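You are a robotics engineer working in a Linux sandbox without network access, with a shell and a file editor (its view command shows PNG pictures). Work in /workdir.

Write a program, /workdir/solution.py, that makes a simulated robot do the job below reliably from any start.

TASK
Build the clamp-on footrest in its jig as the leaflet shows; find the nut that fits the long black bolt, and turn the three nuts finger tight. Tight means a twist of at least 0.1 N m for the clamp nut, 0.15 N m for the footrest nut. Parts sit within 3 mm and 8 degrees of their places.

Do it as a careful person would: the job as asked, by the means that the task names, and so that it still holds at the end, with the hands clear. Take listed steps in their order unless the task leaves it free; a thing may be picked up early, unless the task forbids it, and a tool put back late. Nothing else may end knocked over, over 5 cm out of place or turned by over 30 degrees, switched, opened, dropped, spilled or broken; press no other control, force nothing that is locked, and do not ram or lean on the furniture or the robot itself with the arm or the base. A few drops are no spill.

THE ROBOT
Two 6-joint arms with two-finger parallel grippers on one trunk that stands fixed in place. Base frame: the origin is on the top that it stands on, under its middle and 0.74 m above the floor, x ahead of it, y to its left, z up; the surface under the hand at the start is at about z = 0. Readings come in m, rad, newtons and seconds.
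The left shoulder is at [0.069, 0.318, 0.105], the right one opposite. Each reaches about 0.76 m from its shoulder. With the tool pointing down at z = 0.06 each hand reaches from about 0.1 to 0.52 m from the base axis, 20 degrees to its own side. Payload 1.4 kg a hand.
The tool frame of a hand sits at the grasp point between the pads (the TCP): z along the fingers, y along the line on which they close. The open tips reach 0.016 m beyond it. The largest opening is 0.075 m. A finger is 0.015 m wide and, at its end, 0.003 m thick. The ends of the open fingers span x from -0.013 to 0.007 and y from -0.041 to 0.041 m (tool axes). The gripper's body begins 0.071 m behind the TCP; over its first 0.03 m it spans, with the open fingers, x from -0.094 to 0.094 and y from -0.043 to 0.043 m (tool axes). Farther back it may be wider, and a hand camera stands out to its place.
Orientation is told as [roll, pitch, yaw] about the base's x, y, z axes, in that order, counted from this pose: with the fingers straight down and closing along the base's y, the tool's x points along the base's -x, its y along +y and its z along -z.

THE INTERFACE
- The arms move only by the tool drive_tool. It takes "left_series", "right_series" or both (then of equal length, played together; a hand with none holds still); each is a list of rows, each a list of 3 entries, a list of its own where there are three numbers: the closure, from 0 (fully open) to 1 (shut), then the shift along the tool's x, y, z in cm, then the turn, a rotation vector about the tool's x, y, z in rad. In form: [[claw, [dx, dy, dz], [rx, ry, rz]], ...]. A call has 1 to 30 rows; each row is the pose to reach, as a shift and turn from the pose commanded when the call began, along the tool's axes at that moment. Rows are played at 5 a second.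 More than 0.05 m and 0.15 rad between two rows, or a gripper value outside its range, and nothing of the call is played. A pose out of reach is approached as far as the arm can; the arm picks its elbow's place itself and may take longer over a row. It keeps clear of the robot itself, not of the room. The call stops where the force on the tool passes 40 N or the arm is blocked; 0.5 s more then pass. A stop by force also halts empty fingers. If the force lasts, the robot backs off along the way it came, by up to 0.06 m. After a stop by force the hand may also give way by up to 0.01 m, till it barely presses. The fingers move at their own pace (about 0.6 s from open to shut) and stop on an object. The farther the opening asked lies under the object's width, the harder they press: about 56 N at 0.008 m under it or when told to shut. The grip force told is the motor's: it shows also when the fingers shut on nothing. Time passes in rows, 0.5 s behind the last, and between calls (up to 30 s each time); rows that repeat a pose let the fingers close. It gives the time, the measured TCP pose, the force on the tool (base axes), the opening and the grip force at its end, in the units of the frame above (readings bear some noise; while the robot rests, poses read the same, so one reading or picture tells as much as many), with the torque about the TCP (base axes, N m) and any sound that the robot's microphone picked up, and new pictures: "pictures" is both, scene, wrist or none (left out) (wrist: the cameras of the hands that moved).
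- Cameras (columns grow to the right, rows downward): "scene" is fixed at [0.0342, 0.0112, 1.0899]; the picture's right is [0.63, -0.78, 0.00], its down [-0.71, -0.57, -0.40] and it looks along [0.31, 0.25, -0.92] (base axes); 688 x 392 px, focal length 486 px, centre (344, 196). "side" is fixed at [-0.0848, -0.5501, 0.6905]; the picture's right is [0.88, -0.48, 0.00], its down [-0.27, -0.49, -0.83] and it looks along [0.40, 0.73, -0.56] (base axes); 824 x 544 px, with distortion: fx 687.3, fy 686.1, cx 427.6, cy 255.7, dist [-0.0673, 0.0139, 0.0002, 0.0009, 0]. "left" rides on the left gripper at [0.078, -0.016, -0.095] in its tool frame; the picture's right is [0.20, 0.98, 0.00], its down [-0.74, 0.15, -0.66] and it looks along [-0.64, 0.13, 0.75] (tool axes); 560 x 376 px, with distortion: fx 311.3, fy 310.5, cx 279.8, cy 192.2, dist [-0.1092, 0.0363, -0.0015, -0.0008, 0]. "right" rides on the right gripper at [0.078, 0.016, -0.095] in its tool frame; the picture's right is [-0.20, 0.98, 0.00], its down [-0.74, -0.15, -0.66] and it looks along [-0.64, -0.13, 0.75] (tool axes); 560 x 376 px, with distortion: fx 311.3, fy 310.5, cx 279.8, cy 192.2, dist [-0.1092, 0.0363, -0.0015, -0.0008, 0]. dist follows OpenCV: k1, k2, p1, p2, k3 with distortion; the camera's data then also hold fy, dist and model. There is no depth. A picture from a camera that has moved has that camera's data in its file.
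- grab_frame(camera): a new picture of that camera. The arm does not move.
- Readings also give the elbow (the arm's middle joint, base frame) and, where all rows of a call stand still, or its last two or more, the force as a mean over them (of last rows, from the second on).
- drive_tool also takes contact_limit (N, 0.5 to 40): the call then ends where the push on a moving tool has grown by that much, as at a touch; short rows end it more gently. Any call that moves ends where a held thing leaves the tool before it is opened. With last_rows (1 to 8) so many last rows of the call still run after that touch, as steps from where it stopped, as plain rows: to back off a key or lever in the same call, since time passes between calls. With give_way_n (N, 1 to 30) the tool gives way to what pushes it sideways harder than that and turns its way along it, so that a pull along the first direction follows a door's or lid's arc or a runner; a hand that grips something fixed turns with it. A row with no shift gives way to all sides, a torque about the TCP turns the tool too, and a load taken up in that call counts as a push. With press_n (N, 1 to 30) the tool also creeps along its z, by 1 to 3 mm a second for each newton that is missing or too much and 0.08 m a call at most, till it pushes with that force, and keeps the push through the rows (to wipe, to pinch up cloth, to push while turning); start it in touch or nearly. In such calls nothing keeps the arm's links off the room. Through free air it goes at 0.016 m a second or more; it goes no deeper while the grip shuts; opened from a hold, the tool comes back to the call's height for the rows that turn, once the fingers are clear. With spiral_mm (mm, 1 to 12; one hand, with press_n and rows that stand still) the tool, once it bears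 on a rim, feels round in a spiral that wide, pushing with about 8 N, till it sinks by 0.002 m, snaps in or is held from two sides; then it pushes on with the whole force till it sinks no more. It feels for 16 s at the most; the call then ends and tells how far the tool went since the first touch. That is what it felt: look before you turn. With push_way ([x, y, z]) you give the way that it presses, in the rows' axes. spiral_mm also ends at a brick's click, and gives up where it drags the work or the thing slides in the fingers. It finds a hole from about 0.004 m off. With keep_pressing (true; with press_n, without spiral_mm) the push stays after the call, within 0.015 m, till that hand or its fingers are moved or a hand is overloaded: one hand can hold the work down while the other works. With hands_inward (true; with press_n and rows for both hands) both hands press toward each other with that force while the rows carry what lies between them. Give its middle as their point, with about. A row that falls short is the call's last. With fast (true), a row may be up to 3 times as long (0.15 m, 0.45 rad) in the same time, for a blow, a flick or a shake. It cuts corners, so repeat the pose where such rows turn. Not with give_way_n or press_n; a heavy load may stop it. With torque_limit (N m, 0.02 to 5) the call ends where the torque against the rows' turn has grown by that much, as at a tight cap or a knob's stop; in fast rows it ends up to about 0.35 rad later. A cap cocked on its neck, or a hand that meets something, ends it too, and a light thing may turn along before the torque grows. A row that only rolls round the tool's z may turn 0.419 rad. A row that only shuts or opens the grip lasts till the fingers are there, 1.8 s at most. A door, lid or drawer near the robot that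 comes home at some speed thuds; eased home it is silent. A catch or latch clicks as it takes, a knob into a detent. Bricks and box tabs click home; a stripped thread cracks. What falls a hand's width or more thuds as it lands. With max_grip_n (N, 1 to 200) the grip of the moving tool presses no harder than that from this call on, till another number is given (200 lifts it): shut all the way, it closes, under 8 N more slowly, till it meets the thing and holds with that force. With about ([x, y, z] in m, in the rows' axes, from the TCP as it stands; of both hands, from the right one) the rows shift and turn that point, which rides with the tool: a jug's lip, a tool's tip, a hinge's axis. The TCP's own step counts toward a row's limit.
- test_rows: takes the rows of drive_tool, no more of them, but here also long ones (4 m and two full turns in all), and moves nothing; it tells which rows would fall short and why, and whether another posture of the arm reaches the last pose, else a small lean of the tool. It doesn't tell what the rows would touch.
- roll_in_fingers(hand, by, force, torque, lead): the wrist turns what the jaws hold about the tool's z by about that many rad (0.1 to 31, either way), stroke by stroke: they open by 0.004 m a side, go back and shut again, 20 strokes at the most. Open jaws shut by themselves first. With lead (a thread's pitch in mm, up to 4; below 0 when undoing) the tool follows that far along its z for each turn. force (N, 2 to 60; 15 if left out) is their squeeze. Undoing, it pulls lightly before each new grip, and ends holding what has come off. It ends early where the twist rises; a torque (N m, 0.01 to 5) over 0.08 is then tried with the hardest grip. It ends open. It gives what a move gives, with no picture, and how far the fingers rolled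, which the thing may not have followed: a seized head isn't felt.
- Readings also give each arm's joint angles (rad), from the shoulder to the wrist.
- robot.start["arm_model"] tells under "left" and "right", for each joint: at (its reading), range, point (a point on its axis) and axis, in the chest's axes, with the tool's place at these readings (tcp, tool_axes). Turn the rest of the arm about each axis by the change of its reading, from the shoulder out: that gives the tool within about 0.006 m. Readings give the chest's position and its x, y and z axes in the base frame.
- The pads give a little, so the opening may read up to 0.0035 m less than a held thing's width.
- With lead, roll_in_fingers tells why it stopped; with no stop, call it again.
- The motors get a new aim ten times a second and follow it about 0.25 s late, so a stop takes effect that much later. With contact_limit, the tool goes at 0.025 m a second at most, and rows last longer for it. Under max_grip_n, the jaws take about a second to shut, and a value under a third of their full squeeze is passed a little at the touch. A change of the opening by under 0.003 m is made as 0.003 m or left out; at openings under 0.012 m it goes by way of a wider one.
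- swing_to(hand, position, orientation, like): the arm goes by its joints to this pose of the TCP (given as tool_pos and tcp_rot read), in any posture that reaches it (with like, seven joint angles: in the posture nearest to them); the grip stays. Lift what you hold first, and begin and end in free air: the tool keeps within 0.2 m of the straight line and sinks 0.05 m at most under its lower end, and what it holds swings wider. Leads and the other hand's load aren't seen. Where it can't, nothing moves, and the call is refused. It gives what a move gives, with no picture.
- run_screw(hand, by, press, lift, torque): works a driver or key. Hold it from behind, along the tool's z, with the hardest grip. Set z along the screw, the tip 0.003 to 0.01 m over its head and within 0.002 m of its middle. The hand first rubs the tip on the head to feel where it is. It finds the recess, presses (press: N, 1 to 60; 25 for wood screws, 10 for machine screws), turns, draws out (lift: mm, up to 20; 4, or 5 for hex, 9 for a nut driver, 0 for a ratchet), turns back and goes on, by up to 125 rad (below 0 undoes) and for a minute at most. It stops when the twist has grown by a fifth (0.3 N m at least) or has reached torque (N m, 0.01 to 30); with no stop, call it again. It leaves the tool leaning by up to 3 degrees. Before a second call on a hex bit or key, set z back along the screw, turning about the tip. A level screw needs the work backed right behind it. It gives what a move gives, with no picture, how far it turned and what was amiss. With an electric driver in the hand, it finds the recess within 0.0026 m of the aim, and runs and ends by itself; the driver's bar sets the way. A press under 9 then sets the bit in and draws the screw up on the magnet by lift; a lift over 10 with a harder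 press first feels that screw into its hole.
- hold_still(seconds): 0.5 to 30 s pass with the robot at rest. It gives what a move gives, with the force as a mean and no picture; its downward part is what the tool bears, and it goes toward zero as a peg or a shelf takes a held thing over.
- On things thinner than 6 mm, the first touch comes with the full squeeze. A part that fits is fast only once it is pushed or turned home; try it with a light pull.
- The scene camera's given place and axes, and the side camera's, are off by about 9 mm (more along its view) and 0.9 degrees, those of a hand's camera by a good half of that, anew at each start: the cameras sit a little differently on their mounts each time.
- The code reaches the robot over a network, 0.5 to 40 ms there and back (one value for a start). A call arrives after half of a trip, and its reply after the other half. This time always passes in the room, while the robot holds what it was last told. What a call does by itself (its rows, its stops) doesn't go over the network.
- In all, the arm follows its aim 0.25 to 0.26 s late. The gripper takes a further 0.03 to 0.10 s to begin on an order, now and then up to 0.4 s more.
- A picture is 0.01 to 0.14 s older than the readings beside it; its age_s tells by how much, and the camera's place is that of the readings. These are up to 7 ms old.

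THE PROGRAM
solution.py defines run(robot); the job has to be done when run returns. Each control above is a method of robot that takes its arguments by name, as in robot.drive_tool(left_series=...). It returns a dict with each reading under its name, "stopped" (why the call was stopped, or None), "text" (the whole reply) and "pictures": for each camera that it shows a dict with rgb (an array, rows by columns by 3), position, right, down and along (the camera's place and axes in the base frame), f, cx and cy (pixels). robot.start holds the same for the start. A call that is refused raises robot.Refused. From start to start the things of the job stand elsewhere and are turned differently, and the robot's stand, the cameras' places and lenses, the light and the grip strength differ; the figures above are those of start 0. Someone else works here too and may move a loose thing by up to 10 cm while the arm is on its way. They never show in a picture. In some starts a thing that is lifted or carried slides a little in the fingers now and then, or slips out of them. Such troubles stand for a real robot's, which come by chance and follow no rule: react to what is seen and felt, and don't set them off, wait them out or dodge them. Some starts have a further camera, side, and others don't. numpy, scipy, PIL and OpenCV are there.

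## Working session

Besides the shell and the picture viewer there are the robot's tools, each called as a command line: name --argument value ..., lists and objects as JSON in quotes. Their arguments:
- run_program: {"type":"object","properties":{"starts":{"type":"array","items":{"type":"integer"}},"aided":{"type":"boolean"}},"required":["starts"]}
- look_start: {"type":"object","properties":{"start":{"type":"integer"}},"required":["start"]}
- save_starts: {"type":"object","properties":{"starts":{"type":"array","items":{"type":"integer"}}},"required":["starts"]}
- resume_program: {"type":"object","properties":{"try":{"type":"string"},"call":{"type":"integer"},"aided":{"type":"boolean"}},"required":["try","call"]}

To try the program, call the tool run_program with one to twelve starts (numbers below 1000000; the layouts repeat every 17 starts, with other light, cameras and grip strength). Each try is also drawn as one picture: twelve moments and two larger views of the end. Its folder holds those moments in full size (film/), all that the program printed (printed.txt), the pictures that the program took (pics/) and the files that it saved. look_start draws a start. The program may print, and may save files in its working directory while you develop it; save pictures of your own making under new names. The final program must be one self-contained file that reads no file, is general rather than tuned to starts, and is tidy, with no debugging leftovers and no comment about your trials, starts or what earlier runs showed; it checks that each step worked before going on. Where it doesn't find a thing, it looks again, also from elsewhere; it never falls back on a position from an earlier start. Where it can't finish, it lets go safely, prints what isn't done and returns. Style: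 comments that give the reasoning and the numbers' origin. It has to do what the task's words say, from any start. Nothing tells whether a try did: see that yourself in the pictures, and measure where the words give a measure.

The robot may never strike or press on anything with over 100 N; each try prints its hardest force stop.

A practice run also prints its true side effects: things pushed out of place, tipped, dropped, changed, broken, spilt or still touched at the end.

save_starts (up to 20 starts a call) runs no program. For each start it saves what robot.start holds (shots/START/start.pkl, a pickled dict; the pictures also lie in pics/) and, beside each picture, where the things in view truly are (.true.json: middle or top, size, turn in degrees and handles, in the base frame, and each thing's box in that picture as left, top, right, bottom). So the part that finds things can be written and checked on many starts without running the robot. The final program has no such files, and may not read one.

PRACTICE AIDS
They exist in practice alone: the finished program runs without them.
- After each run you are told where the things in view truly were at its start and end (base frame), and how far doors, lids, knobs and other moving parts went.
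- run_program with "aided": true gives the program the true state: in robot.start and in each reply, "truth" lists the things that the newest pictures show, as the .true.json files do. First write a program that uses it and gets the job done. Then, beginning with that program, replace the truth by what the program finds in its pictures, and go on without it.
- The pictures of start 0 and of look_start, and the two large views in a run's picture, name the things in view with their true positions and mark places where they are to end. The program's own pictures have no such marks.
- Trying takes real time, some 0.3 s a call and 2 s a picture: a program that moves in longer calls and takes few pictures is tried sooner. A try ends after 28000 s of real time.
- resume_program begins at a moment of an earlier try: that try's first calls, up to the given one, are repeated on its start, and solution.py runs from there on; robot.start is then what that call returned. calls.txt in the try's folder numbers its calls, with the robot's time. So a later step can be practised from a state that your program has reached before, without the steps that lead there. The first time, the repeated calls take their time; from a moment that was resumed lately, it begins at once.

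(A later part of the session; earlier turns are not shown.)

```bash
cd /workdir; cat src/e_hand.py; cat src/c_arm.py
```

```text
# ---------------------------------------------------------------------------------- the hand

OPEN = 0.075
RAIL_ROW = 338          # below this row of a hand's picture the gripper's rail may show
# Where the hand cameras are meant to sit in the tool frame (the mean of what the robot tells).
MOUNTS = {"left": pose((0.078, -0.0162, -0.095), (-0.5998, -0.4876, 1.303)),
          "right": pose((0.078, 0.0161, -0.095), (-0.5149, -0.6322, 1.6898))}
# What the calibration finds, with its spread beforehand: the offset of each joint's reading, a shift
# and a tilt of the whole arm, and the camera's shift and turn on its mount.
OFFSET, SHIFT, TILT, MOUNT = slice(0, 6), slice(6, 9), slice(9, 11), slice(11, 17)
CALIBRATION_DOUBT = np.r_[0.012, 0.006, 0.005, [0.08] * 3, [0.001] * 3, [0.005] * 2, [0.0035] * 3, [0.005] * 3]
# The fingertips are only millimetres from where they are read although they are turned by degrees, so
# shift and tilt are counted at the TCP in this posture, in the middle of the arm's range.
MIDDLE = np.array([0, 0.44, 1.3, 1.41, PI / 2, 0])


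def bend(q, play):
    """What the readings miss of each joint's angle: its sag under the levers beyond it, and its play.

    The factors belong to this make of arm; they were fitted to some hundred pictures of known things.
    """
    upper, fore, pitch = np.moveaxis(np.cumsum(q[..., 1:4], -1), -1, 0)
    hand, none = np.sin(pitch) * np.sin(q[..., 4]), 0 * pitch
    sag = [none, 6.5 * np.sin(upper) + 4.1 * np.sin(fore) + 1.6 * hand, 4.1 * np.sin(fore) + 1.6 * hand, 8.8 * hand,
           -5.2 * np.cos(pitch) * np.cos(q[..., 4]), none]
    return (np.stack(sag, -1) - play * np.array([2.8, 0.1, 0.4, 0.7, 1.1, 0.7])) / 1000


def hand_balls():
    """Balls (x, y, z, radius) in the tool frame that cover the +y finger, and the gripper's body.

    The farther from the fingertips, the more a small turn of the tool tells, and the larger they are.
    """
    finger = []
    for solid in FINGER.solids:
        for t in np.linspace(0, 1, 4):
            layer = solid[:4] + t * (solid[4:] - solid[:4])
            (x0, _, z), (x1, thick, _) = layer.min(0), layer.max(0)
            xs, radius = np.linspace(x0, x1, int((x1 - x0) / (9 * MM)) + 2), 0.05 * (TIP - z)
            finger.append(grid(xs, (radius, thick), [z], [radius]).round(6))
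    rail = np.vstack([grid(np.linspace(-94, 8, 10), np.linspace(-43, 43, 8), [-71], [5]),
                      grid(np.linspace(-84, -2, 4), (-33, 0, 33), [-88], [16])])
    motor = grid([-44], [0], [-110, -135], [34])
    camera = np.array([[82, 0, -100, 26], [50, 0, -120, 20], [20, 0, -125, 20]])
    return np.unique(np.vstack(finger), axis=0), np.vstack([rail, motor, camera]) * MM


FINGER_BALLS, BODY_BALLS = hand_balls()
BODY = Shape([box(-94, 8, -43, 43, -104, -71), cylinder(34, -170, -104, x=-44, n=8), box(10, 105, -35, 35, -140, -85)], step=20)
# A few large balls round the open gripper, for keeping the two arms apart.
BULK = np.array([(x, s * y, z, r) for s in (-1, 1) for x, y, z, r in (
    (-4, 26, -4, 28), (-22, 32, -42, 40), (-66, 24, -78, 42), (-8, 24, -82, 36), (-44, 0, -122, 42), (66, 8, -110, 46))]) * MM
# The robot refuses to bring its gripper, taken as wide open, near its own base and upper arm. These
# balls (one side, and the camera) and the sizes in own_gap match what test_rows refuses within 5 mm.
GUARDED = np.array([(7, 42, 11, 0), (-5, 38, -23, 14), (-3, 53, -62, 12), (-54, 47, -58, 17), (82, 18, -114, 16)]) * MM


class Hand:
    """One arm with its gripper and camera.

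    Joint angles are always the readings' ones; poses are true ones, after calibration.
    """

    def __init__(self, robot, side):
        self.robot, self.side, self.arm = robot, side, Arm(robot.start, side)
        self.other = None           # the other Hand
        self.calibration = np.zeros(17)
        self.calibrated = False
        self.table = None           # the table's tones in its camera
        self.sample = None          # one of its views, with the fingers open
        self.floor = 0.125          # it travels above this height, which clears the long bolt while that is loose
        self.error = np.eye(4)      # at the jig: what a pose has to be multiplied by, for the tool to get there
        self.held = None            # the Thing in the fingers, with its pose in the tool frame
        self.held_width = 0
        self.opening = OPEN         # as commanded
        self.play = np.zeros(6)     # at which end of its play each joint is
        self.q = np.array(robot.start[side + "_joint angles"])[JOINTS]
        self.aim, self.aim_known = self.q, False        # the commanded joint angles
        # A joint trails its command by sag + friction * (way it last moved). Both are tracked, from
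        # 0.005 to 0.015 rad of friction at first, and are added to every command.
        self.way = np.zeros(6)
        self.lag = np.c_[np.zeros(6), [0.005, 0.015, 0.015, 0.013, 0.008, 0.007]]
        self.lag_doubt = np.tile(np.diag([0.01, 0.005]) ** 2, (6, 1, 1))
        self.read(robot.start)

    def call(self, control, **arguments):
        """Use a control. Its reply is read for both arms, since the idle one creeps by millimetres."""
        try:
            reply = getattr(self.robot, control)(**arguments)
        except self.robot.Refused as refusal:
            raise Stopped(f"the {self.side} arm refuses: {refusal}") from None
        self.read(reply)
        self.other.read(reply)
        return reply

    def read(self, reply):
        """Take the joint angles from a reply, refined by the tool's position, which is told more finely."""
        q = np.array(reply[self.side + "_joint angles"])[JOINTS]
        J = self.arm.jacobian(q)[:3]
        miss = np.array(reply[self.side + "_tool_pos"]) - self.arm.forward(q)[:3, 3]
        q += J.T @ np.linalg.solve(J @ J.T + 0.03 * np.eye(3), miss)
        self.play = np.clip(self.play + (q - self.q) / 0.005, -1, 1)
        self.q, self.width, self.reply = q, reply[self.side + "_width"], reply

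    def tool_at(self, q, play=0, calibration=None):
        c = self.calibration if calibration is None else calibration
        return self.stand(c) @ self.arm.forward(q + c[OFFSET] + bend(q, play))

    def stand(self, c):
        """The shift and tilt of the whole arm. The readings lean back by 0.013 rad against its sag."""
        read, true = self.arm.forward([MIDDLE, MIDDLE + c[OFFSET] + bend(MIDDLE, 0)])[:, :3, 3]
        return pose(read + c[SHIFT], np.r_[c[TILT] - (0, 0.013), 0]) @ pose(-true)

    def mount(self, calibration=None):
        c = (self.calibration if calibration is None else calibration)[MOUNT]
        return pose(c[:3]) @ moved(MOUNTS[self.side], np.r_[0, 0, 0, c[3:]])

    @property
    def tool(self):
        return self.tool_at(self.q, self.play)

    @property
    def column(self):
        """Points up the waist."""
        return apply(self.stand(self.calibration), np.c_[np.tile(self.arm.base, (3, 1)), (0.02, 0.06, 0.1)])

    def solve(self, T):
        q = self.arm.inverse(inv(self.stand(self.calibration)) @ T) - self.calibration[OFFSET]
        return q - bend(q, self.play)

    def balls(self, q, opening):
        """Balls that cover the gripper, and balls that cover the arm, at a stack of joint angles."""
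        finger = FINGER_BALLS + (0, opening / 2, 0, 0)
        gripper = np.vstack([finger, finger * (1, -1, 1, 1), BODY_BALLS])
        gripper[-3:, 1] = MOUNTS[self.side][1, 3] * np.array([1, 0.7, 0.3])
        links = self.stand(self.calibration) @ self.arm.links(q + self.calibration[OFFSET] + bend(q, 0))
        points = self.arm.points
        arm = [apply(links[:, i], np.linspace(points[i], points[i + 1], n)) for i, n in ((1, 8), (2, 8), (3, 3))]
        return apply(links[:, 5] @ self.arm.tool, gripper[:, :3]), gripper[:, 3], np.concatenate(arm, 1), 0.042

    def bulk(self, q):
        """The middles and radii of a few balls that cover the whole arm, at a stack of joint angles."""
        _, _, arm, thick = self.balls(q, OPEN)
        middles = np.concatenate([apply(self.tool_at(q), BULK[:, :3]), arm], 1)
        return middles, np.r_[BULK[:, 3], np.full(arm.shape[1], thick + 0.005)]

    def screens(self, tool):
        """The gripper's shapes and their poses."""
        return [(FINGER, tool @ np.diag([1, s, 1, 1]) @ pose((0, self.width / 2, 0))) for s in (-1, 1)] + [(BODY, tool)]

    def own_gap(self, q):
        """How far a stack of postures is from those that the robot refuses as meeting its body."""
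        balls = np.vstack([GUARDED[:-1], GUARDED[:-1] * (1, -1, 1, 1),
                           GUARDED[-1:] * (1, np.sign(MOUNTS[self.side][1, 3]), 1, 1)])
        links, base = self.arm.links(q), np.r_[self.arm.base, 0]
        at = apply(links[..., 5, :, :] @ self.arm.tool, balls[:, :3])
        shoulder, elbow = self.arm.points[1:3]
        off = apply(inv(links[..., 1, :, :]), at) - shoulder
        along = np.clip(off[..., 2:], 0, (elbow - shoulder)[2])
        gaps = [norm(off - along * (0, 0, 1), axis=-1) - 0.04, norm(off, axis=-1) - 0.0465,
                norm(np.maximum(abs(at - base) - (0.018, 0.084, 0.051), 0), axis=-1) - 0.0205]
        return (np.min(gaps, 0) - balls[:, 3]).min(-1)

    def allowed(self, path):
        """Whether the robot would go down and up this way, given from the bottom, with the command leading it."""
        if self.own_gap(path).min() > 0.018:
            return True
        if not self.aim_known:
            self.find_aim()
        wide = np.r_[path[-1, 0], MIDDLE[1:5], path[-1, 5]]
        lead = self.lag[:, 1] * np.sign(path[0] - path[1])
        path = np.vstack([np.linspace(self.aim, wide, 8)[1:], np.linspace(wide, path[-1], 8)[1:],
                          path[::-1] + self.lag[:, 0] + lead, path + self.lag[:, 0] - lead])
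        steps = inv(self.arm.forward(self.aim)) @ self.arm.forward(self.arm.within(path, 0.01))
        try:
            return "short" not in self.robot.test_rows(**self.rows(steps, self.opening))["text"]
        except self.robot.Refused:
            return False

    def look(self):
        view = View(self.robot.grab_frame(camera=self.side)["pictures"][self.side])
        view.hand, view.q, view.play, view.width = self, self.q, self.play, self.width
        return self.place_camera(view)

    def place_camera(self, view):
        """Give a view of this hand its camera's pose, and blind it to the gripper."""
        view.T = self.tool_at(view.q, view.play) @ self.mount()
        blind = np.zeros_like(view.blind)
        blind[RAIL_ROW:] = True
        for s in (-1, 1):
            blind |= view.silhouette(FINGER, inv(self.mount()) @ np.diag([1, s, 1, 1]) @ pose((0, view.width / 2, 0)))
        # Till the camera's place on its mount is known, the fingers may be 6 mm from where they are thought.
        view.blind = ndimage.binary_dilation(blind, iterations=3 if self.calibrated else 16)
        return view

    def look_close(self):
        """A view in which the fingers hide only what lies behind them."""
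        view = self.look()
        view.blind = np.arange(len(view.blind))[:, None] + 0 * view.blind > RAIL_ROW
        view.screens = self.screens(inv(self.mount()))[:2]
        view.load = self.held and self.held.shape
        return view

    def find_aim(self):
        """Make the command known, which it is not at the start or after a stop: swing to where the tool is.

        Close to its own body the robot refuses that; then the command is guessed, till the next move.
        """
        q = self.arm.within(self.q, 0.02)
        T = self.arm.forward(q)
        try:
            self.call("swing_to", hand=self.side, position=T[:3, 3].tolist(), like=np.insert(q, 2, 0).tolist(),
                      orientation=Rotation.from_matrix((T @ DOWN)[:3, :3]).as_euler("xyz").tolist())
            self.aim, self.way, self.aim_known = q, np.zeros(6), True
        except Stopped:
            self.aim = self.q + self.lag[:, 0] + self.lag[:, 1] * self.way

    def rows(self, steps, opening):
        return {self.side + "_series": [[float(1 - opening / OPEN), (100 * T[:3, 3]).tolist(), turn_of(T).tolist()]
                                        for T in steps]}

    def play_rows(self, steps, opening, **options):
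        """One call; raises Stopped if the robot ends it early or falls short."""
        reply = self.call("drive_tool", **self.rows(steps, opening), **options)
        self.opening = opening
        if reply["stopped"] or any("out of reach" in key for key in reply):
            self.aim_known = False
            raise Stopped(f"the {self.side} arm stopped: {reply['stopped'] or 'out of reach'}")

    def grip(self, opening, squeeze=200):
        """Move the fingers alone."""
        self.play_rows([np.eye(4)] * 2, min(opening, OPEN), max_grip_n=squeeze)

    def follow(self, path, opening=None, hold=2, free=True, **options):
        """Move through joint angles, one a row, and rest for some rows. free: nothing is touched."""
        if not self.aim_known:
            self.find_aim()
        path = np.atleast_2d(path)
        if self.arm.room(path).min() < -0.2:
            raise Trouble(f"a move is out of the {self.side} arm's reach")
        before, aims = self.q, [self.aim]
        for last, q in zip(np.vstack([before, path]), path):
            self.way = np.clip(self.way + (q - last) / 0.0015, -1, 1)
            aim = self.arm.within(q + self.lag[:, 0] + self.lag[:, 1] * self.way, 0.005)
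            step = inv(self.arm.forward(aims[-1])) @ self.arm.forward(aim)
            n = int(max(norm(step[:3, 3]) / 0.047, norm(turn_of(step)) / 0.14)) + 1   # a row's limits
            aims += list(np.linspace(aims[-1], aim, n + 1)[1:])
        aims = np.array(aims[1:] + aims[-1:] * hold)
        for first in range(0, len(aims), 30):
            chunk = aims[first:first + 30]
            self.play_rows(inv(self.arm.forward(self.aim)) @ self.arm.forward(chunk),
                           self.opening if opening is None else min(opening, OPEN), **options)
            self.aim = chunk[-1]
        if free:
            # In free air, friction shows as 6 N upward at the most.
            if self.reply[self.side + "_force"][2] > 10:
                raise Trouble(f"the {self.side} hand has come down on something")
            if self.aim_known:
                self.learn_lag(norm(self.q - before))

    def learn_lag(self, distance):
        """One Kalman step for each joint that is pushing against its friction."""
        self.lag_doubt += np.diag([0.0012 ** 2 + 0.008 ** 2 * distance, 0.0007 ** 2])
        for j in np.flatnonzero(abs(self.way) == 1):
            h, P = np.array([1, self.way[j]]), self.lag_doubt[j]
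            gain = P @ h / (h @ P @ h + 0.002 ** 2)
            self.lag[j] += gain * (self.aim[j] - self.q[j] - h @ self.lag[j])
            self.lag_doubt[j] = P - np.outer(gain, h @ P)
        self.lag = np.clip(self.lag, (-0.05, 0), (0.05, 0.04))

    def line(self, T, step=4 * MM, start=None):
        """Joint angles along the straight line to T."""
        start = self.tool if start is None else start
        off = inv(start) @ T
        x = np.r_[off[:3, 3], turn_of(off)]
        n = int(max(norm(x[:3]) / step, norm(x[3:]) / (10 * step))) + 1
        return self.solve(moved(start, np.outer(np.arange(1, n + 1) / n, x)))

    def glide(self, T, step=4 * MM, **options):
        """Go straight to T, by so much a row."""
        path = self.line(T, step)
        if self.arm.room(path).min() < -0.01:
            raise Trouble("a straight move is out of reach")
        self.follow(path, **options)

    def rise(self, height):
        """Go straight up by this height, or as far as the joints allow."""
        path = self.line(up(height) @ self.tool)
        path = path[np.cumprod(self.arm.room(path) > min(0.01, self.arm.room(self.q) - 0.01)).astype(bool)]
        if len(path):
            self.follow(path, free=False)

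    def settle(self, T, within=0.5 * MM, point=(0, 0, 0), tries=5, free=True):
        """Bring the tool to T, till a point that rides on it is there within so much.

        Where it may touch something, the joints' friction cannot be learnt; then what is missing is added to the aim.
        """
        extra = np.zeros(3)
        for attempt in range(tries):
            miss = (T - self.tool)[:3] @ (*point, 1)
            if norm(miss * (1, 1, 0.7)) < within:
                return
            if attempt and not free:
                extra += np.clip(miss, -3 * MM, 3 * MM) * (0.6, 0.6, 1)
            self.glide(pose(extra) @ T, free=free)


# ---------------------------------------------------------------------------------- kinematics

JOINTS = [0, 1, 3, 4, 5, 6]     # the readings list seven angles, of which the third is a dummy


class Arm:
    """The arm as its readings describe it: a waist, three parallel joints, wrist tilt and roll."""

    def __init__(self, start, side):
        model = start["arm_model"][side]
        self.limits = np.array(model["range"])[JOINTS]
        points = np.array(model["point"])[JOINTS] + start["chest position"]
        axes = np.array(model["axis"])[JOINTS]
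        tool = pose(np.add(model["tcp"], start["chest position"]))
        tool[:3, :3] = np.transpose(model["tool_axes"])
        # Turned back to all angles zero, the arm stands square to the base's axes.
        self.set_joints(points, axes / norm(axes, axis=1)[:, None])
        back = self.links(-np.array(model["at"])[JOINTS])
        self.points = np.array([apply(T, p[None])[0] for T, p in zip(back, points)])
        self.points[:, 1] = self.points[0, 1]
        self.points[4:] = self.points[3, 0], self.points[0, 1], self.points[4, 2]
        self.axes = np.round([T[:3, :3] @ a for T, a in zip(back, axes)])
        self.set_joints(self.points, self.axes)
        self.tool = back[5] @ tool
        self.tool[:3, :3] = np.round(self.tool[:3, :3])
        self.base = self.points[0, :2]

    def set_joints(self, points, axes):
        self.twists = np.zeros((6, 4, 4))
        self.twists[:, :3, :3] = np.cross(np.eye(3), axes[:, None])
        self.twists[:, :3, 3] = np.cross(points, axes)

    def links(self, q):
        """How each link has moved from where it is at all angles zero."""
        q = np.asarray(q)[..., None, None]
        T = np.eye(4) + np.sin(q) * self.twists + (1 - np.cos(q)) * (self.twists @ self.twists)
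        for i in range(1, 6):
            T[..., i, :, :] = T[..., i - 1, :, :] @ T[..., i, :, :]
        return T

    def forward(self, q):
        return self.links(q)[..., 5, :, :] @ self.tool

    def inverse(self, T):
        """Joint angles with the elbow up, in closed form; NaN beyond the arm's length."""
        motion = T @ inv(self.tool)
        wrist = apply(motion, self.points[4:5])[..., 0, :]
        out = wrist[..., :2] - self.base
        waist = np.arctan2(out[..., 1], out[..., 0])
        M = about("z", -waist) @ motion
        sign = self.axes[4, 0]
        pitch = np.arctan2(sign * M[..., 0, 1], sign * M[..., 2, 1]) % (2 * PI)
        tilt = np.arccos(np.clip(M[..., 1, 1], -1, 1))
        roll = np.arctan2(sign * M[..., 1, 0], -sign * M[..., 1, 2])
        # In the arm's plane a vector is z + ix, so that a turn about y is a factor exp(i angle).
        shoulder, elbow, fore, hand = self.points[1:5, 2] + 1j * (self.points[1:5, 0] - self.base[0])
        reach = wrist[..., 2] + 1j * norm(out, axis=-1) - (hand - fore) * np.exp(1j * pitch) - shoulder
        upper, lower = elbow - shoulder, fore - elbow
        cos = (abs(reach) ** 2 - abs(upper) ** 2 - abs(lower) ** 2) / (2 * abs(upper) * abs(lower))
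        q3 = np.arccos(np.where(abs(cos) < 1, cos, np.nan)) - np.angle(lower / upper)
        q2 = np.angle(reach) - np.angle(upper + lower * np.exp(1j * q3))
        return np.stack([waist * self.axes[0, 2], q2, q3, pitch - q2 - q3, tilt, roll], -1)

    def room(self, q):
        """The least angle to a joint's limit."""
        return np.nan_to_num(np.minimum(q - self.limits[:, 0], self.limits[:, 1] - q), nan=-1).min(-1)

    def within(self, q, margin):
        return np.clip(q, self.limits[:, 0] + margin, self.limits[:, 1] - margin)

    def jacobian(self, q):
        """Shift and turn of the tool (base axes) for each joint."""
        L = self.links(q)
        axes = np.einsum("iab,ib->ia", L[:, :3, :3], self.axes)
        points = np.einsum("iab,ib->ia", L[:, :3, :3], self.points) + L[:, :3, 3]
        return np.vstack([np.cross(axes, (L[5] @ self.tool)[:3, 3] - points).T, axes.T])
```

```bash
cd /workdir; cat src/f_plan.py; cat src/i_grip.py
```

```text
# ---------------------------------------------------------------------------------- keeping clear

WAIST = Shape([cylinder(42, 0, 150, n=12)])
# Where a hand's camera may have a thing (right and down, in focal lengths): best over the fingers. The camera
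# looks outward, so that what is close to the arm's base shows only between them or beside them.
SPOTS = ((0, -0.25), (0, 0.25), (-0.55, -0.2), (0.55, -0.2))


class Bench:
    """What stands on the table, and the ways round it."""

    def __init__(self, hands):
        self.hands = hands
        self.things = []
        # The camera's pole, as wide as its foot since the robot keeps that far off, and the arms' mounting plates.
        self.fixed = [Thing("pole", pose(), Shape([cylinder(55, 0, 900, n=12)], step=20))]
        self.fixed += [Thing("plate", pose((*hand.arm.base, 0)), Shape([box(-37, 37, -100, 100, 0, 6)]))
                       for hand in hands]
        # Till the leaflets have been seen, a row of them is assumed as near as they can stand.
        self.leaflets = [Thing("leaflet", pose((0.39, y, 0))) for y in (-0.63, -0.21, 0.21, 0.63)]
        # The long bolt may stand so near the left arm's base that the upper arm knocks it over when it leans
        # out by 0.6 rad. So it leans less till that place has been seen.
        self.lean = 0.4

    def clearance(self, hand, q, opening=None, held=None, skip=(), floor=0.0):
        """How far the arm, gripper and held thing keep from everything else, up to 2 cm.

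        q is a stack of joint angles, and floor a height, or one for each.
        """
        q = np.atleast_2d(q)
        out = np.full(len(q), -1.0)
        ok = hand.arm.room(q) > -0.01
        if not ok.any():
            return out
        gripper, radii, arm, thick = hand.balls(q[ok], hand.width if opening is None else opening)
        tool = hand.tool_at(q[ok])
        gap = np.minimum(0.5 * (hand.own_gap(q[ok]) + 0.007), 0.02)      # counted short, as it is known less well
        if held:
            load = apply(tool @ held.T, held.shape.points[::max(1, len(held.shape.points) // 150)])
            gripper, radii = np.concatenate([gripper, load], 1), np.r_[radii, np.zeros(load.shape[1])]
            gap = np.minimum(gap, np.where(load[..., 2] < 0.16, norm(load[..., :2] - hand.arm.base, axis=2), 1).min(1) - 0.045)
        gap = np.minimum(gap, (gripper[..., 2] - radii).min(1) - np.broadcast_to(floor, len(q))[ok])
        gap = np.minimum(gap, arm[:, 3:, 2].min(1) - thick - min(np.max(floor), 0.11))
        points = np.concatenate([gripper, arm], 1)
        radii = np.r_[radii, np.full(arm.shape[1], thick)]
        gap = np.minimum(gap, self.apart(hand, q[ok]) - 0.02)
        if hand is self.hands[0]:
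            gap[q[ok, 1] > max(self.lean, hand.q[1] + 0.01)] = 0
        # Only postures whose gripper or arm comes near a thing are looked at closely.
        hull = np.concatenate([apply(tool, np.array([[0, 0, -0.04]])), arm], 1)
        for thing in self.fixed + self.leaflets + self.things:
            back = inv(thing.T)
            rough = thing.shape.distance(apply(back, hull.reshape(-1, 3)), 0.16).reshape(len(hull), -1)
            near = (rough[:, 0] < 0.16) | (rough.min(1) < thick + 0.02)
            if near.any() and thing not in skip:
                local = apply(back, points[near].reshape(-1, 3))
                big = np.tile(radii > 0.0051, near.sum())
                distance = np.empty(len(local))
                distance[big] = thing.shape.distance(local[big], 0.02 + thick)
                distance[~big] = thing.shape.distance(local[~big], 0.025)
                gap[near] = np.minimum(gap[near], (distance.reshape(near.sum(), -1) - radii).min(1))
        out[ok] = gap
        return out

    def apart(self, hand, q, other_q=None):
        """How far a stack of postures keeps from the other arm."""
        ours, radii = hand.bulk(q)
        theirs, their_radii = hand.other.bulk(np.atleast_2d(hand.other.q if other_q is None else other_q))
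        return np.min([(norm(ours[:, :, None] - balls, axis=-1) - radii[:, None] - their_radii).min((1, 2))
                       for balls in theirs], 0)

    def robot_in(self, view):
        """The pixels of a hand's picture that show the arms, their plates or the pole."""
        camera = inv(view.T)
        mask = np.any([view.silhouette(thing.shape, camera @ thing.T) for thing in self.fixed], 0).astype(np.uint8)
        for hand in self.hands:
            _, _, arm, thick = hand.balls((view.q if view.hand is hand else hand.q)[None], OPEN)
            for ball in apply(camera, np.vstack([hand.column, arm[0, :12]])):
                if ball[2] > 0.05 and abs(ball[:2]).max() < 1.4 * ball[2]:
                    cv2.circle(mask, np.round(view.pixels(ball)).astype(int), int(view.focal[0] * thick / ball[2]), 1, -1)
        return mask > 0

    def lowest(self, hand, q):
        gripper, radii, _, _ = hand.balls(q, hand.width)
        low = (gripper[..., 2] - radii).min(1)
        if hand.held:
            low = np.minimum(low, apply(hand.tool_at(q) @ hand.held.T, hand.held.shape.corners)[..., 2].min(1))
        return low

    def route(self, hand, goal, margin=0.012):
        """Joint angles to pass on a way to the goal that is free by the margin, or failing that by a third of it.

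        Low things that have no model, and parts that someone has moved, are cleared by a floor
        that rises from both ends of the way.
        """
        ends = np.array([hand.q, goal])
        places, lows = hand.tool_at(ends)[:, :3, 3], self.lowest(hand, ends)
        needs = np.minimum(self.clearance(hand, ends, held=hand.held) - 0.001, margin)

        def free(a, b):
            q = np.linspace(a, b, int(self.length(hand, a, b) / 0.015) + 3)
            away = hand.tool_at(q)[:, None, :3, 3] - places
            floor = np.minimum((lows - 0.015 + 0.7 * norm(away[..., :2], axis=2)).min(1), hand.floor - 0.012)
            need = np.minimum((needs + 8 * margin * norm(away, axis=2)).min(1), margin)
            return all((self.clearance(hand, q[k::3], held=hand.held, floor=np.maximum(floor[k::3], 0))
                        >= need[k::3]).all() for k in range(3))

        if min(needs) < -0.5:
            raise Trouble("a pose is out of reach")
        if free(*ends):
            return [goal]
        # Trees of ways grow from both ends till they meet: first straight up, then at random into the open.
        random = np.random.default_rng(0)
        trees = [[[q]] for q in ends]
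        for attempt in range(500):
            i = attempt % 2
            way = trees[i][0 if attempt < 16 else random.integers(len(trees[i]))]
            if attempt < 16 or random.uniform() < 0.3:
                via = self.higher(hand, way[-1], 0.02 * (attempt // 2 % 8 + 1))
            else:
                open_air = random.uniform((-0.4, -0.4, 1.0, 0.9, 1.4, 0), (0.4, 0.4, 1.8, 1.5, 1.75, 0))
                open_air[[0, 5]] += way[-1][::5] + random.choice(3, 2) / 2 * (ends[1 - i] - way[-1])[::5]
                via = way[-1] + random.uniform(0.3, 1) * (open_air - way[-1])
            if hand.arm.room(via) > 0.03 and free(way[-1], via):
                trees[i].append(way + [via])
                for other in sorted(trees[1 - i], key=lambda other: norm(other[-1] - via))[:3]:
                    if free(via, other[-1]):
                        path = (way + [via] + other[::-1])[::1 - 2 * i]
                        for k in range(len(path) - 2, 0, -1):
                            if free(path[k - 1], path[k + 1]):
                                del path[k]
                        return np.array(path[1:])
        if margin > 0.005:
            return self.route(hand, goal, margin / 3)
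        raise Trouble("no free way")

    @staticmethod
    def higher(hand, q, height):
        """The posture so much higher; pitched outward and drawn in where the wrist is at its limit."""
        T, pitches = hand.tool_at(q), np.arange(0, 1.3, 0.1)
        out = np.r_[T[:2, 3] - hand.arm.base, 0]
        poses = pose(turn=np.outer(pitches, np.cross(out, (0, 0, 1)) / norm(out))) @ T
        poses[:, :3, 3] = T[:3, 3] + (0, 0, height) - np.outer(0.1 * pitches * (norm(out) > 0.42), out)
        postures = hand.solve(poses)
        return postures[(hand.arm.room(postures) > 0.03).argmax()]

    @staticmethod
    def length(hand, a, b):
        """About how far the gripper's farthest part goes between two postures."""
        T = hand.tool_at(np.linspace(a, b, 5))
        steps = inv(T[:-1]) @ T[1:]
        return (norm(steps[:, :3, 3], axis=1) + 0.12 * norm(turn_of(steps), axis=1)).sum()

    def travel(self, hand, goal, hold=4, opening=None):
        """Go to these joint angles through free air. Each leg eases in and out, so no corner is cut."""
        path, at = [], hand.q
        for via in self.route(hand, goal):
            if norm(via - at) > 1e-6:
                n = int(max(self.length(hand, at, via) / (0.022 if hand.held else 0.03), abs(via - at).max() / 0.1)) + 2
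                t = np.arange(1, n + 1) / n
                path += list(at + np.outer(t - 0.6 * np.sin(2 * PI * t) / (2 * PI), via - at))
                at = via
        hand.follow(path or [goal], hold=hold, opening=opening)

    @staticmethod
    def viewpoints(hand, point, distances, spot=SPOTS[0], lowest=0.6):
        """Postures from which the camera has a point at this spot of its picture, and the cameras' poses.

        The camera looks down by the lowest angle or more.
        """
        heading, dip, spin, distance = grid(np.arange(-PI, PI, 0.3), np.arange(lowest, 1.5, 0.17),
                                            np.arange(-PI, PI, 0.35), distances).T
        ray = np.array((*spot, 1)) / norm((*spot, 1))
        cameras = (pose(point) @ about("z", heading) @ about("y", PI / 2 + dip) @ about("z", spin) @ up(-distance)
                   @ pose(turn=np.cross(ray, (0, 0, 1)) / np.sinc(np.arccos(ray[2]) / PI)))
        tools = cameras @ inv(hand.mount())
        q = hand.solve(tools)
        keep = np.flatnonzero((hand.arm.room(q) > 0.06) & (abs(q[:, 4] - PI / 2) < 1) & (tools[:, 2, 3] > hand.floor + TIP))
        keep = keep[hand.own_gap(q[keep]) > 0.025]
        return q[keep], cameras[keep]

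    def first_clear(self, hand, q, margin=0.012):
        """The index of the first of these postures that is clear of everything, or None."""
        for first in range(0, len(q), 20):
            clear = self.clearance(hand, q[first:first + 20], held=hand.held, floor=hand.floor - margin) >= margin
            if clear.any():
                return first + int(clear.argmax())
        return None

    def postures_to_see(self, hand, point, count):
        """A few near postures from which a point shows from well different sides."""
        options = [self.viewpoints(hand, point, (0.16, 0.19, 0.22, 0.26, 0.31, 0.37), spot) for spot in SPOTS]
        q, cameras = map(np.concatenate, zip(*options))
        rays = cameras[:, :3, 3] - point
        distance = norm(rays, axis=1)
        rays /= distance[:, None]
        cost = 10 * distance + 1.5 * (np.arange(len(q)) >= len(options[0][0])) + 0.5 * (q[:, 4] - PI / 2) ** 2
        posts = [Thing("waist", pose((*other.arm.base, 0)), WAIST) for other in self.hands]
        for thing in self.fixed + self.leaflets + self.things + posts:
            back = inv(thing.T)
            if thing.shape.distance(apply(back, point[None]), 1)[0] > 0.012:
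                cost += 3 * thing.shape.hides(apply(back, point[None])[0], apply(back, cameras[:, :3, 3]), 0.01)
        chosen, at = [], hand.q
        while len(chosen) < count:
            order = np.argsort(cost + 0.3 * norm(q - at, axis=1))[:400]
            first = self.first_clear(hand, q[order])
            if first is None:
                break
            at = q[order[first]]
            chosen.append(at)
            cost += 3 * np.exp(-(norm(rays - rays[order[first]], axis=1) / 0.5) ** 2)
        return np.array(chosen)

    def posture_to_watch(self, watcher, hand, way):
        """A posture from which to see the jig and what the other hand holds, as that goes through these postures.

        It is to tell how far the part is from the holding hand's own camera. So the best view is the
        one in which the part's edges would move the most if it slid along that camera's rays.
        """
        held, tools, jig = hand.held, hand.tool_at(way), next(thing for thing in self.things if thing.kind == "jig")
        part, theirs = tools[0] @ held.T, (tools[0] @ hand.mount())[:3, 3]
        points = apply(tools @ held.T, held.shape.points[::len(held.shape.points) // 40 + 1])
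        middle, marks = points[0].mean(0), apply(jig.T, JIG.points[::10])
        options = [self.viewpoints(watcher, (middle + jig.centre) / 2, np.arange(0.2, 0.5, 0.04), spot, 0.25) for spot in SPOTS[:2]]
        q, cameras = map(np.concatenate, zip(*options))

        def shown(points):
            local = apply(inv(cameras), points.reshape(-1, 3))
            return (watcher.sample.shows(watcher.sample.pixels(local)) & (local[..., 2] > 0.1)).mean(1)

        eyes = cameras[:, :3, 3]
        merit = shown(points) ** 2 * shown(marks) / norm(eyes - middle, axis=1)
        order = np.argsort(-merit * norm(np.cross(unit(eyes - middle), theirs - middle), axis=1))[:1500]
        order = order[self.apart(watcher, q[order], way) > 0.05]
        order = order[:900:len(order) // 500 + 1]
        for i in order:
            k = held.shape.seen(apply(inv(part), eyes[None, i])[0])[::3]
            at = apply(part, held.shape.points[k])
            moves = (unit(np.cross(at - eyes[i], held.shape.tangents[k] @ part[:3, :3].T)) * unit(at - theirs)).sum(1)
            for shape, T in hand.screens(tools[0]) + [(thing.shape, thing.T) for thing in self.fixed + self.things]:
                moves *= ~shape.hides(apply(inv(T), eyes[None, i])[0], apply(inv(T), at), 0)
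            merit[i] *= norm(moves)
        order = order[np.argsort(-merit[order])]
        first = self.first_clear(watcher, q[order])
        if first is None:
            raise Trouble(f"the {watcher.side} hand cannot get a view of the jig")
        return q[order[first]]


# ---------------------------------------------------------------------------------- grips

# For each kind: the grips' places along its x, turns about its z (at 0 the fingers close along its y)
# and widths; the heights of the fingertips over its origin; and how much of the pads lies on it.
GRIPS = {
    "bolt": ([(0, yaw, 12) for yaw in (0, 15, 30, 45)], (45, 60, 75, 88), 12),
    "U-bolt": ([(0, 90, 46)], (36, 44), 12),
    "tube": ([(x, 0, 28) for x in (-28, -22, 22, 28)], (-6,), 11),
    "saddle": ([(-19, 0, 22.2), (19, 0, 22.2), (0, 0, 22.2), (0, 90, 58.2)], (3, 6), 10),
    "bracket": ([(x, yaw, 30) for x in range(-44, 29, 9) for yaw in (0, 180)], (-3, 0.5), 6),
    "rubber": ([(0, 0, 34)], (20, 32, 45, 56), 12),
    "washer": ([(0, 0, 32)], (0.3,), 3),
    "clamp nut": ([(0, 0, 12.9)], (5.5,), 6),
    "footrest nut": ([(0, 0, 19)], (6,), 8),
}
PAD = np.array([(x, 0, z) for z in np.arange(-10, 14.51, 0.25) for x in np.arange(-30, 6.31, 0.35)]) * MM
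PAD = PAD[FINGER.distance(PAD, 0.01) < 1e-6]
SQUEEZE = {"rubber": 14}        # in newtons, where it is not to be the hardest
GAP = 5 * MM            # between each open finger and the part
LIFT = np.array([0, 5, 20, 35]) * MM    # the way up from the table that has to be free


def leaning_grips(places, band):
    """The tool's poses, the widths and the costs of grips at some places, each with its width and cost.

    A place is a pose between the fingertips, and the pads hold on for a band above it. A grip may
    lean about the line on which the fingers close: the wrist cannot hold the tool upright high
    over the table, and the gripper has to keep clear of the long bolt.
    """
    found = []
    for pitch in np.arange(-1.2, 1.21, 0.1):
        leaning = about("y", pitch) @ DOWN
        pad = apply(leaning, PAD)
        lowest = pad[:, 2].min()
        middle = pad[pad[:, 2] < lowest + band, 0].mean()
        found += [(place @ pose((-middle, 0, -lowest)) @ leaning, width, cost + (pitch + 0.1) ** 2)
                  for place, width, cost in places]
    return [np.array(column) for column in zip(*found)]


@functools.cache
def grips(kind):
    """All grips on a kind, in its own frame. Far from its middle, a part's weight twists it in the fingers."""
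    places, heights, band = GRIPS[kind]
    return leaning_grips([(pose((x * MM, 0, height * MM)) @ about("z", np.radians(yaw)), width * MM,
                           (x / 80) ** 2 + 0.3 * (0 < height < 1))
                          for (x, yaw, width), height in itertools.product(places, heights)], band * MM)


def rough_grips(thing):
    """Grips that only serve to put a part elsewhere, however it lies; in its own frame.

    The fingers close level and low. They may start from beside the part, and draw it away from what is near.
    """
    is_round, places = LOOKS[thing.kind][1] < 2 and abs(thing.T[2, 2]) > 0.99, []
    for back in inv(thing.T) @ thing.place @ about("z", [0, PI / 2] if thing.kind == "saddle" else [0]):
        points = apply(inv(back), thing.shape.points)
        for x in [0] if is_round else np.linspace(-0.3, 0.3, 5) * np.ptp(points[:, 0]):
            y, z = points[abs(points[:, 0] - x) < 6 * MM, 1:].T
            middle = (y.min() + y.max()) / 2
            height = z[abs(y - middle) > np.ptp(y) / 2 - 0.3 * MM].min()
            T = back @ pose((x, middle, max(height - 6 * MM, 0.7 * MM)))
            places += [(T @ about("z", yaw), np.ptp(y), (x / 0.08) ** 2)
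                       for yaw in np.arange(0, 6.2, PI / 12 if is_round else PI)]
    T, widths, costs = leaning_grips(places, 8 * MM)
    body = thing.shape.distance(apply(T, BODY_BALLS[:, :3]).reshape(-1, 3), 0.04).reshape(len(T), -1)
    keep = (body - BODY_BALLS[:, 3]).min(1) > 2 * MM
    aside = np.outer((0, -0.5, 0.5, -1, 1), (OPEN - widths[keep]) / 2 - GAP)
    return ((T[keep] @ pose(np.multiply.outer(aside, (0, 1, 0)))).reshape(-1, 4, 4),
            (widths[keep] + 2 * abs(aside)).ravel(), (costs[keep] + 25 * abs(aside)).ravel())


def twins(kind):
    """The turns about its z that leave a part as it is."""
    return about("z", np.arange(0, 2 * PI - 0.01, LOOKS[kind][1] or PI / 12))


def raised(poses, heights):
    """For each pose, the way straight up from it."""
    return up(heights) @ poses[:, None]


def lifted(thing, poses):
    """The ways up from the table for a thing at these poses, its own or twins of that.

    One that leans is gripped aslant, where the lower finger rides on the table till it has closed.
    """
    tilt = tilt_of(thing.T)
    sunk = (GAP + 4 * MM) * np.sin(tilt) - apply(thing.T, thing.shape.corners)[:, 2].min()
    return raised(poses, LIFT + max(sunk, 0) * (thing.kind == "bracket" and tilt < 1))


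def plan_grip(bench, hand, choices, ends, spurned=()):
    """The best of these grips for a part that has to go along one of the ways given for each end of its trip.

    Each end is a stack of ways, and each way a stack of the part's poses, from where it rests.
    spurned lists poses of the tool that have failed. Returns the cost, the grip's pose and width,
    and which way to take at each end; or None.
    """
    T, widths, costs = choices
    paths, rough = [], []
    for ways in ends:
        tools = ways[:, None] @ T[:, None]
        paths.append(hand.solve(tools))
        x, y, z, height = np.moveaxis(tools[:, :, 0, 2], -1, 0)
        tips = height + TIP * z - 5 * MM * abs(x) - (widths / 2 + GAP) * abs(y)
        room = hand.arm.room(paths[-1]).min(2) * (tips > 0)
        rough.append(np.where(room > 0.03, 2 * ramp(room, 0.25, 0) ** 2, np.inf))
        rough[-1][room > 0.03] += ramp(hand.own_gap(paths[-1][room > 0.03]).min(1), 0.018, 0) ** 2
        for failed in spurned:
            off = inv(failed) @ tools[:, :, 0]
            rough[-1] += 2 * np.exp(-(norm(off[..., :3, 3], axis=-1) / 0.012) ** 2 - (3 - np.trace(off[..., :3, :3], 0, -2, -1)) / 0.15)
    bounds = costs + sum(cost.min(0) for cost in rough)
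    best = None
    for j in np.argsort(bounds):
        if bounds[j] >= (best[0] - 0.05 if best else np.inf):
            break
        total, chosen = costs[j], []
        for q, cost in zip(paths, rough):
            ways = np.flatnonzero(np.isfinite(cost[:, j]))
            gap = bench.clearance(hand, q[ways, j].reshape(-1, 6), widths[j] + 2 * GAP).reshape(len(ways), -1)
            # Where the part rests, the fingertips are meant to be close to what it rests on.
            least = gap[:, 1:].min(1)
            cost = np.where((gap[:, 0] > 0) & (least > 1.5 * MM), cost[ways, j] + 3 * ramp(least, 4.5 * MM, 0) ** 2, np.inf)
            limit = best[0] if best else np.inf
            k = next((k for k in np.argsort(cost) if total + cost[k] < limit and hand.allowed(q[ways[k], j])), None)
            if k is None:
                break
            total += cost[k]
            chosen.append(ways[k])
        else:
            best = total, T[j], widths[j], chosen
    return best


def still_gripped(part, tool, width, shifts):
    """Those of the shifts that leave some of a held part between the pads."""
    pad = apply(tool, PAD[::37] + (0, width / 2, 0))
    distance = part.shape.distance(apply(inv(part.T), (pad - shifts[:, None]).reshape(-1, 3)), 0.01)
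    return shifts[(distance.reshape(len(shifts), -1).min(1) < 2.5 * MM) | (norm(shifts, axis=1) < 2 * MM)]


def between_pads(part, views, tool, width, others, touching):
    """The pose of a held part, which may have slid and swung between the pads; only upward if it touches something."""
    pads = tool @ up(0.008)

    def shown(T):
        return sum(len(view.edges(part.shape, inv(view.T) @ T)[0]) for view in views) + 1

    def refined(T):
        """A pose in which less of the part shows fits more easily by chance, and counts less."""
        trial = Thing(part.kind, T, part.shape)
        trial.T = locate(trial, views, [2 * MM, 0.3 * MM, 2 * MM, 0.01, 0.04, 0.015], (5, 4, 3, 2, 2), others, pads)
        return trial.T, scan(trial, views, np.zeros((1, 3)))[1] * min(shown(trial.T) / shown(part.T) / 0.8, 1)

    def merit(trial):
        """Scores vary by 0.05 or so. Only a clearly better fit proves a slide, and small slides are the likelier."""
        slide = norm(apply(trial[0], part.shape.points) - apply(part.T, part.shape.points), axis=1).mean()
        return trial[1] - 0.08 * ramp(slide, 3 * MM, 7 * MM) - 3 * slide

    shifts = grid(np.arange(-30, 30.1, 1.2), [0], np.arange(-18, 30.1, 1.2)) @ tool[:3, :3].T * MM
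    shifts = still_gripped(part, tool, width, shifts[shifts[:, 2] > (-2 * MM if touching else -1)])
    swings = inv(part.T) @ pads @ about("y", np.arange(-0.45, 0.46, 0.03)) @ inv(pads) @ part.T
    rough = [scan(part, views, shifts, [swing], slack=1.2 * MM) for swing in swings]
    return max([refined(T) for T in [part.T] + [T for T, _ in sorted(rough, key=merit)[-5:]]], key=merit)[0]
```

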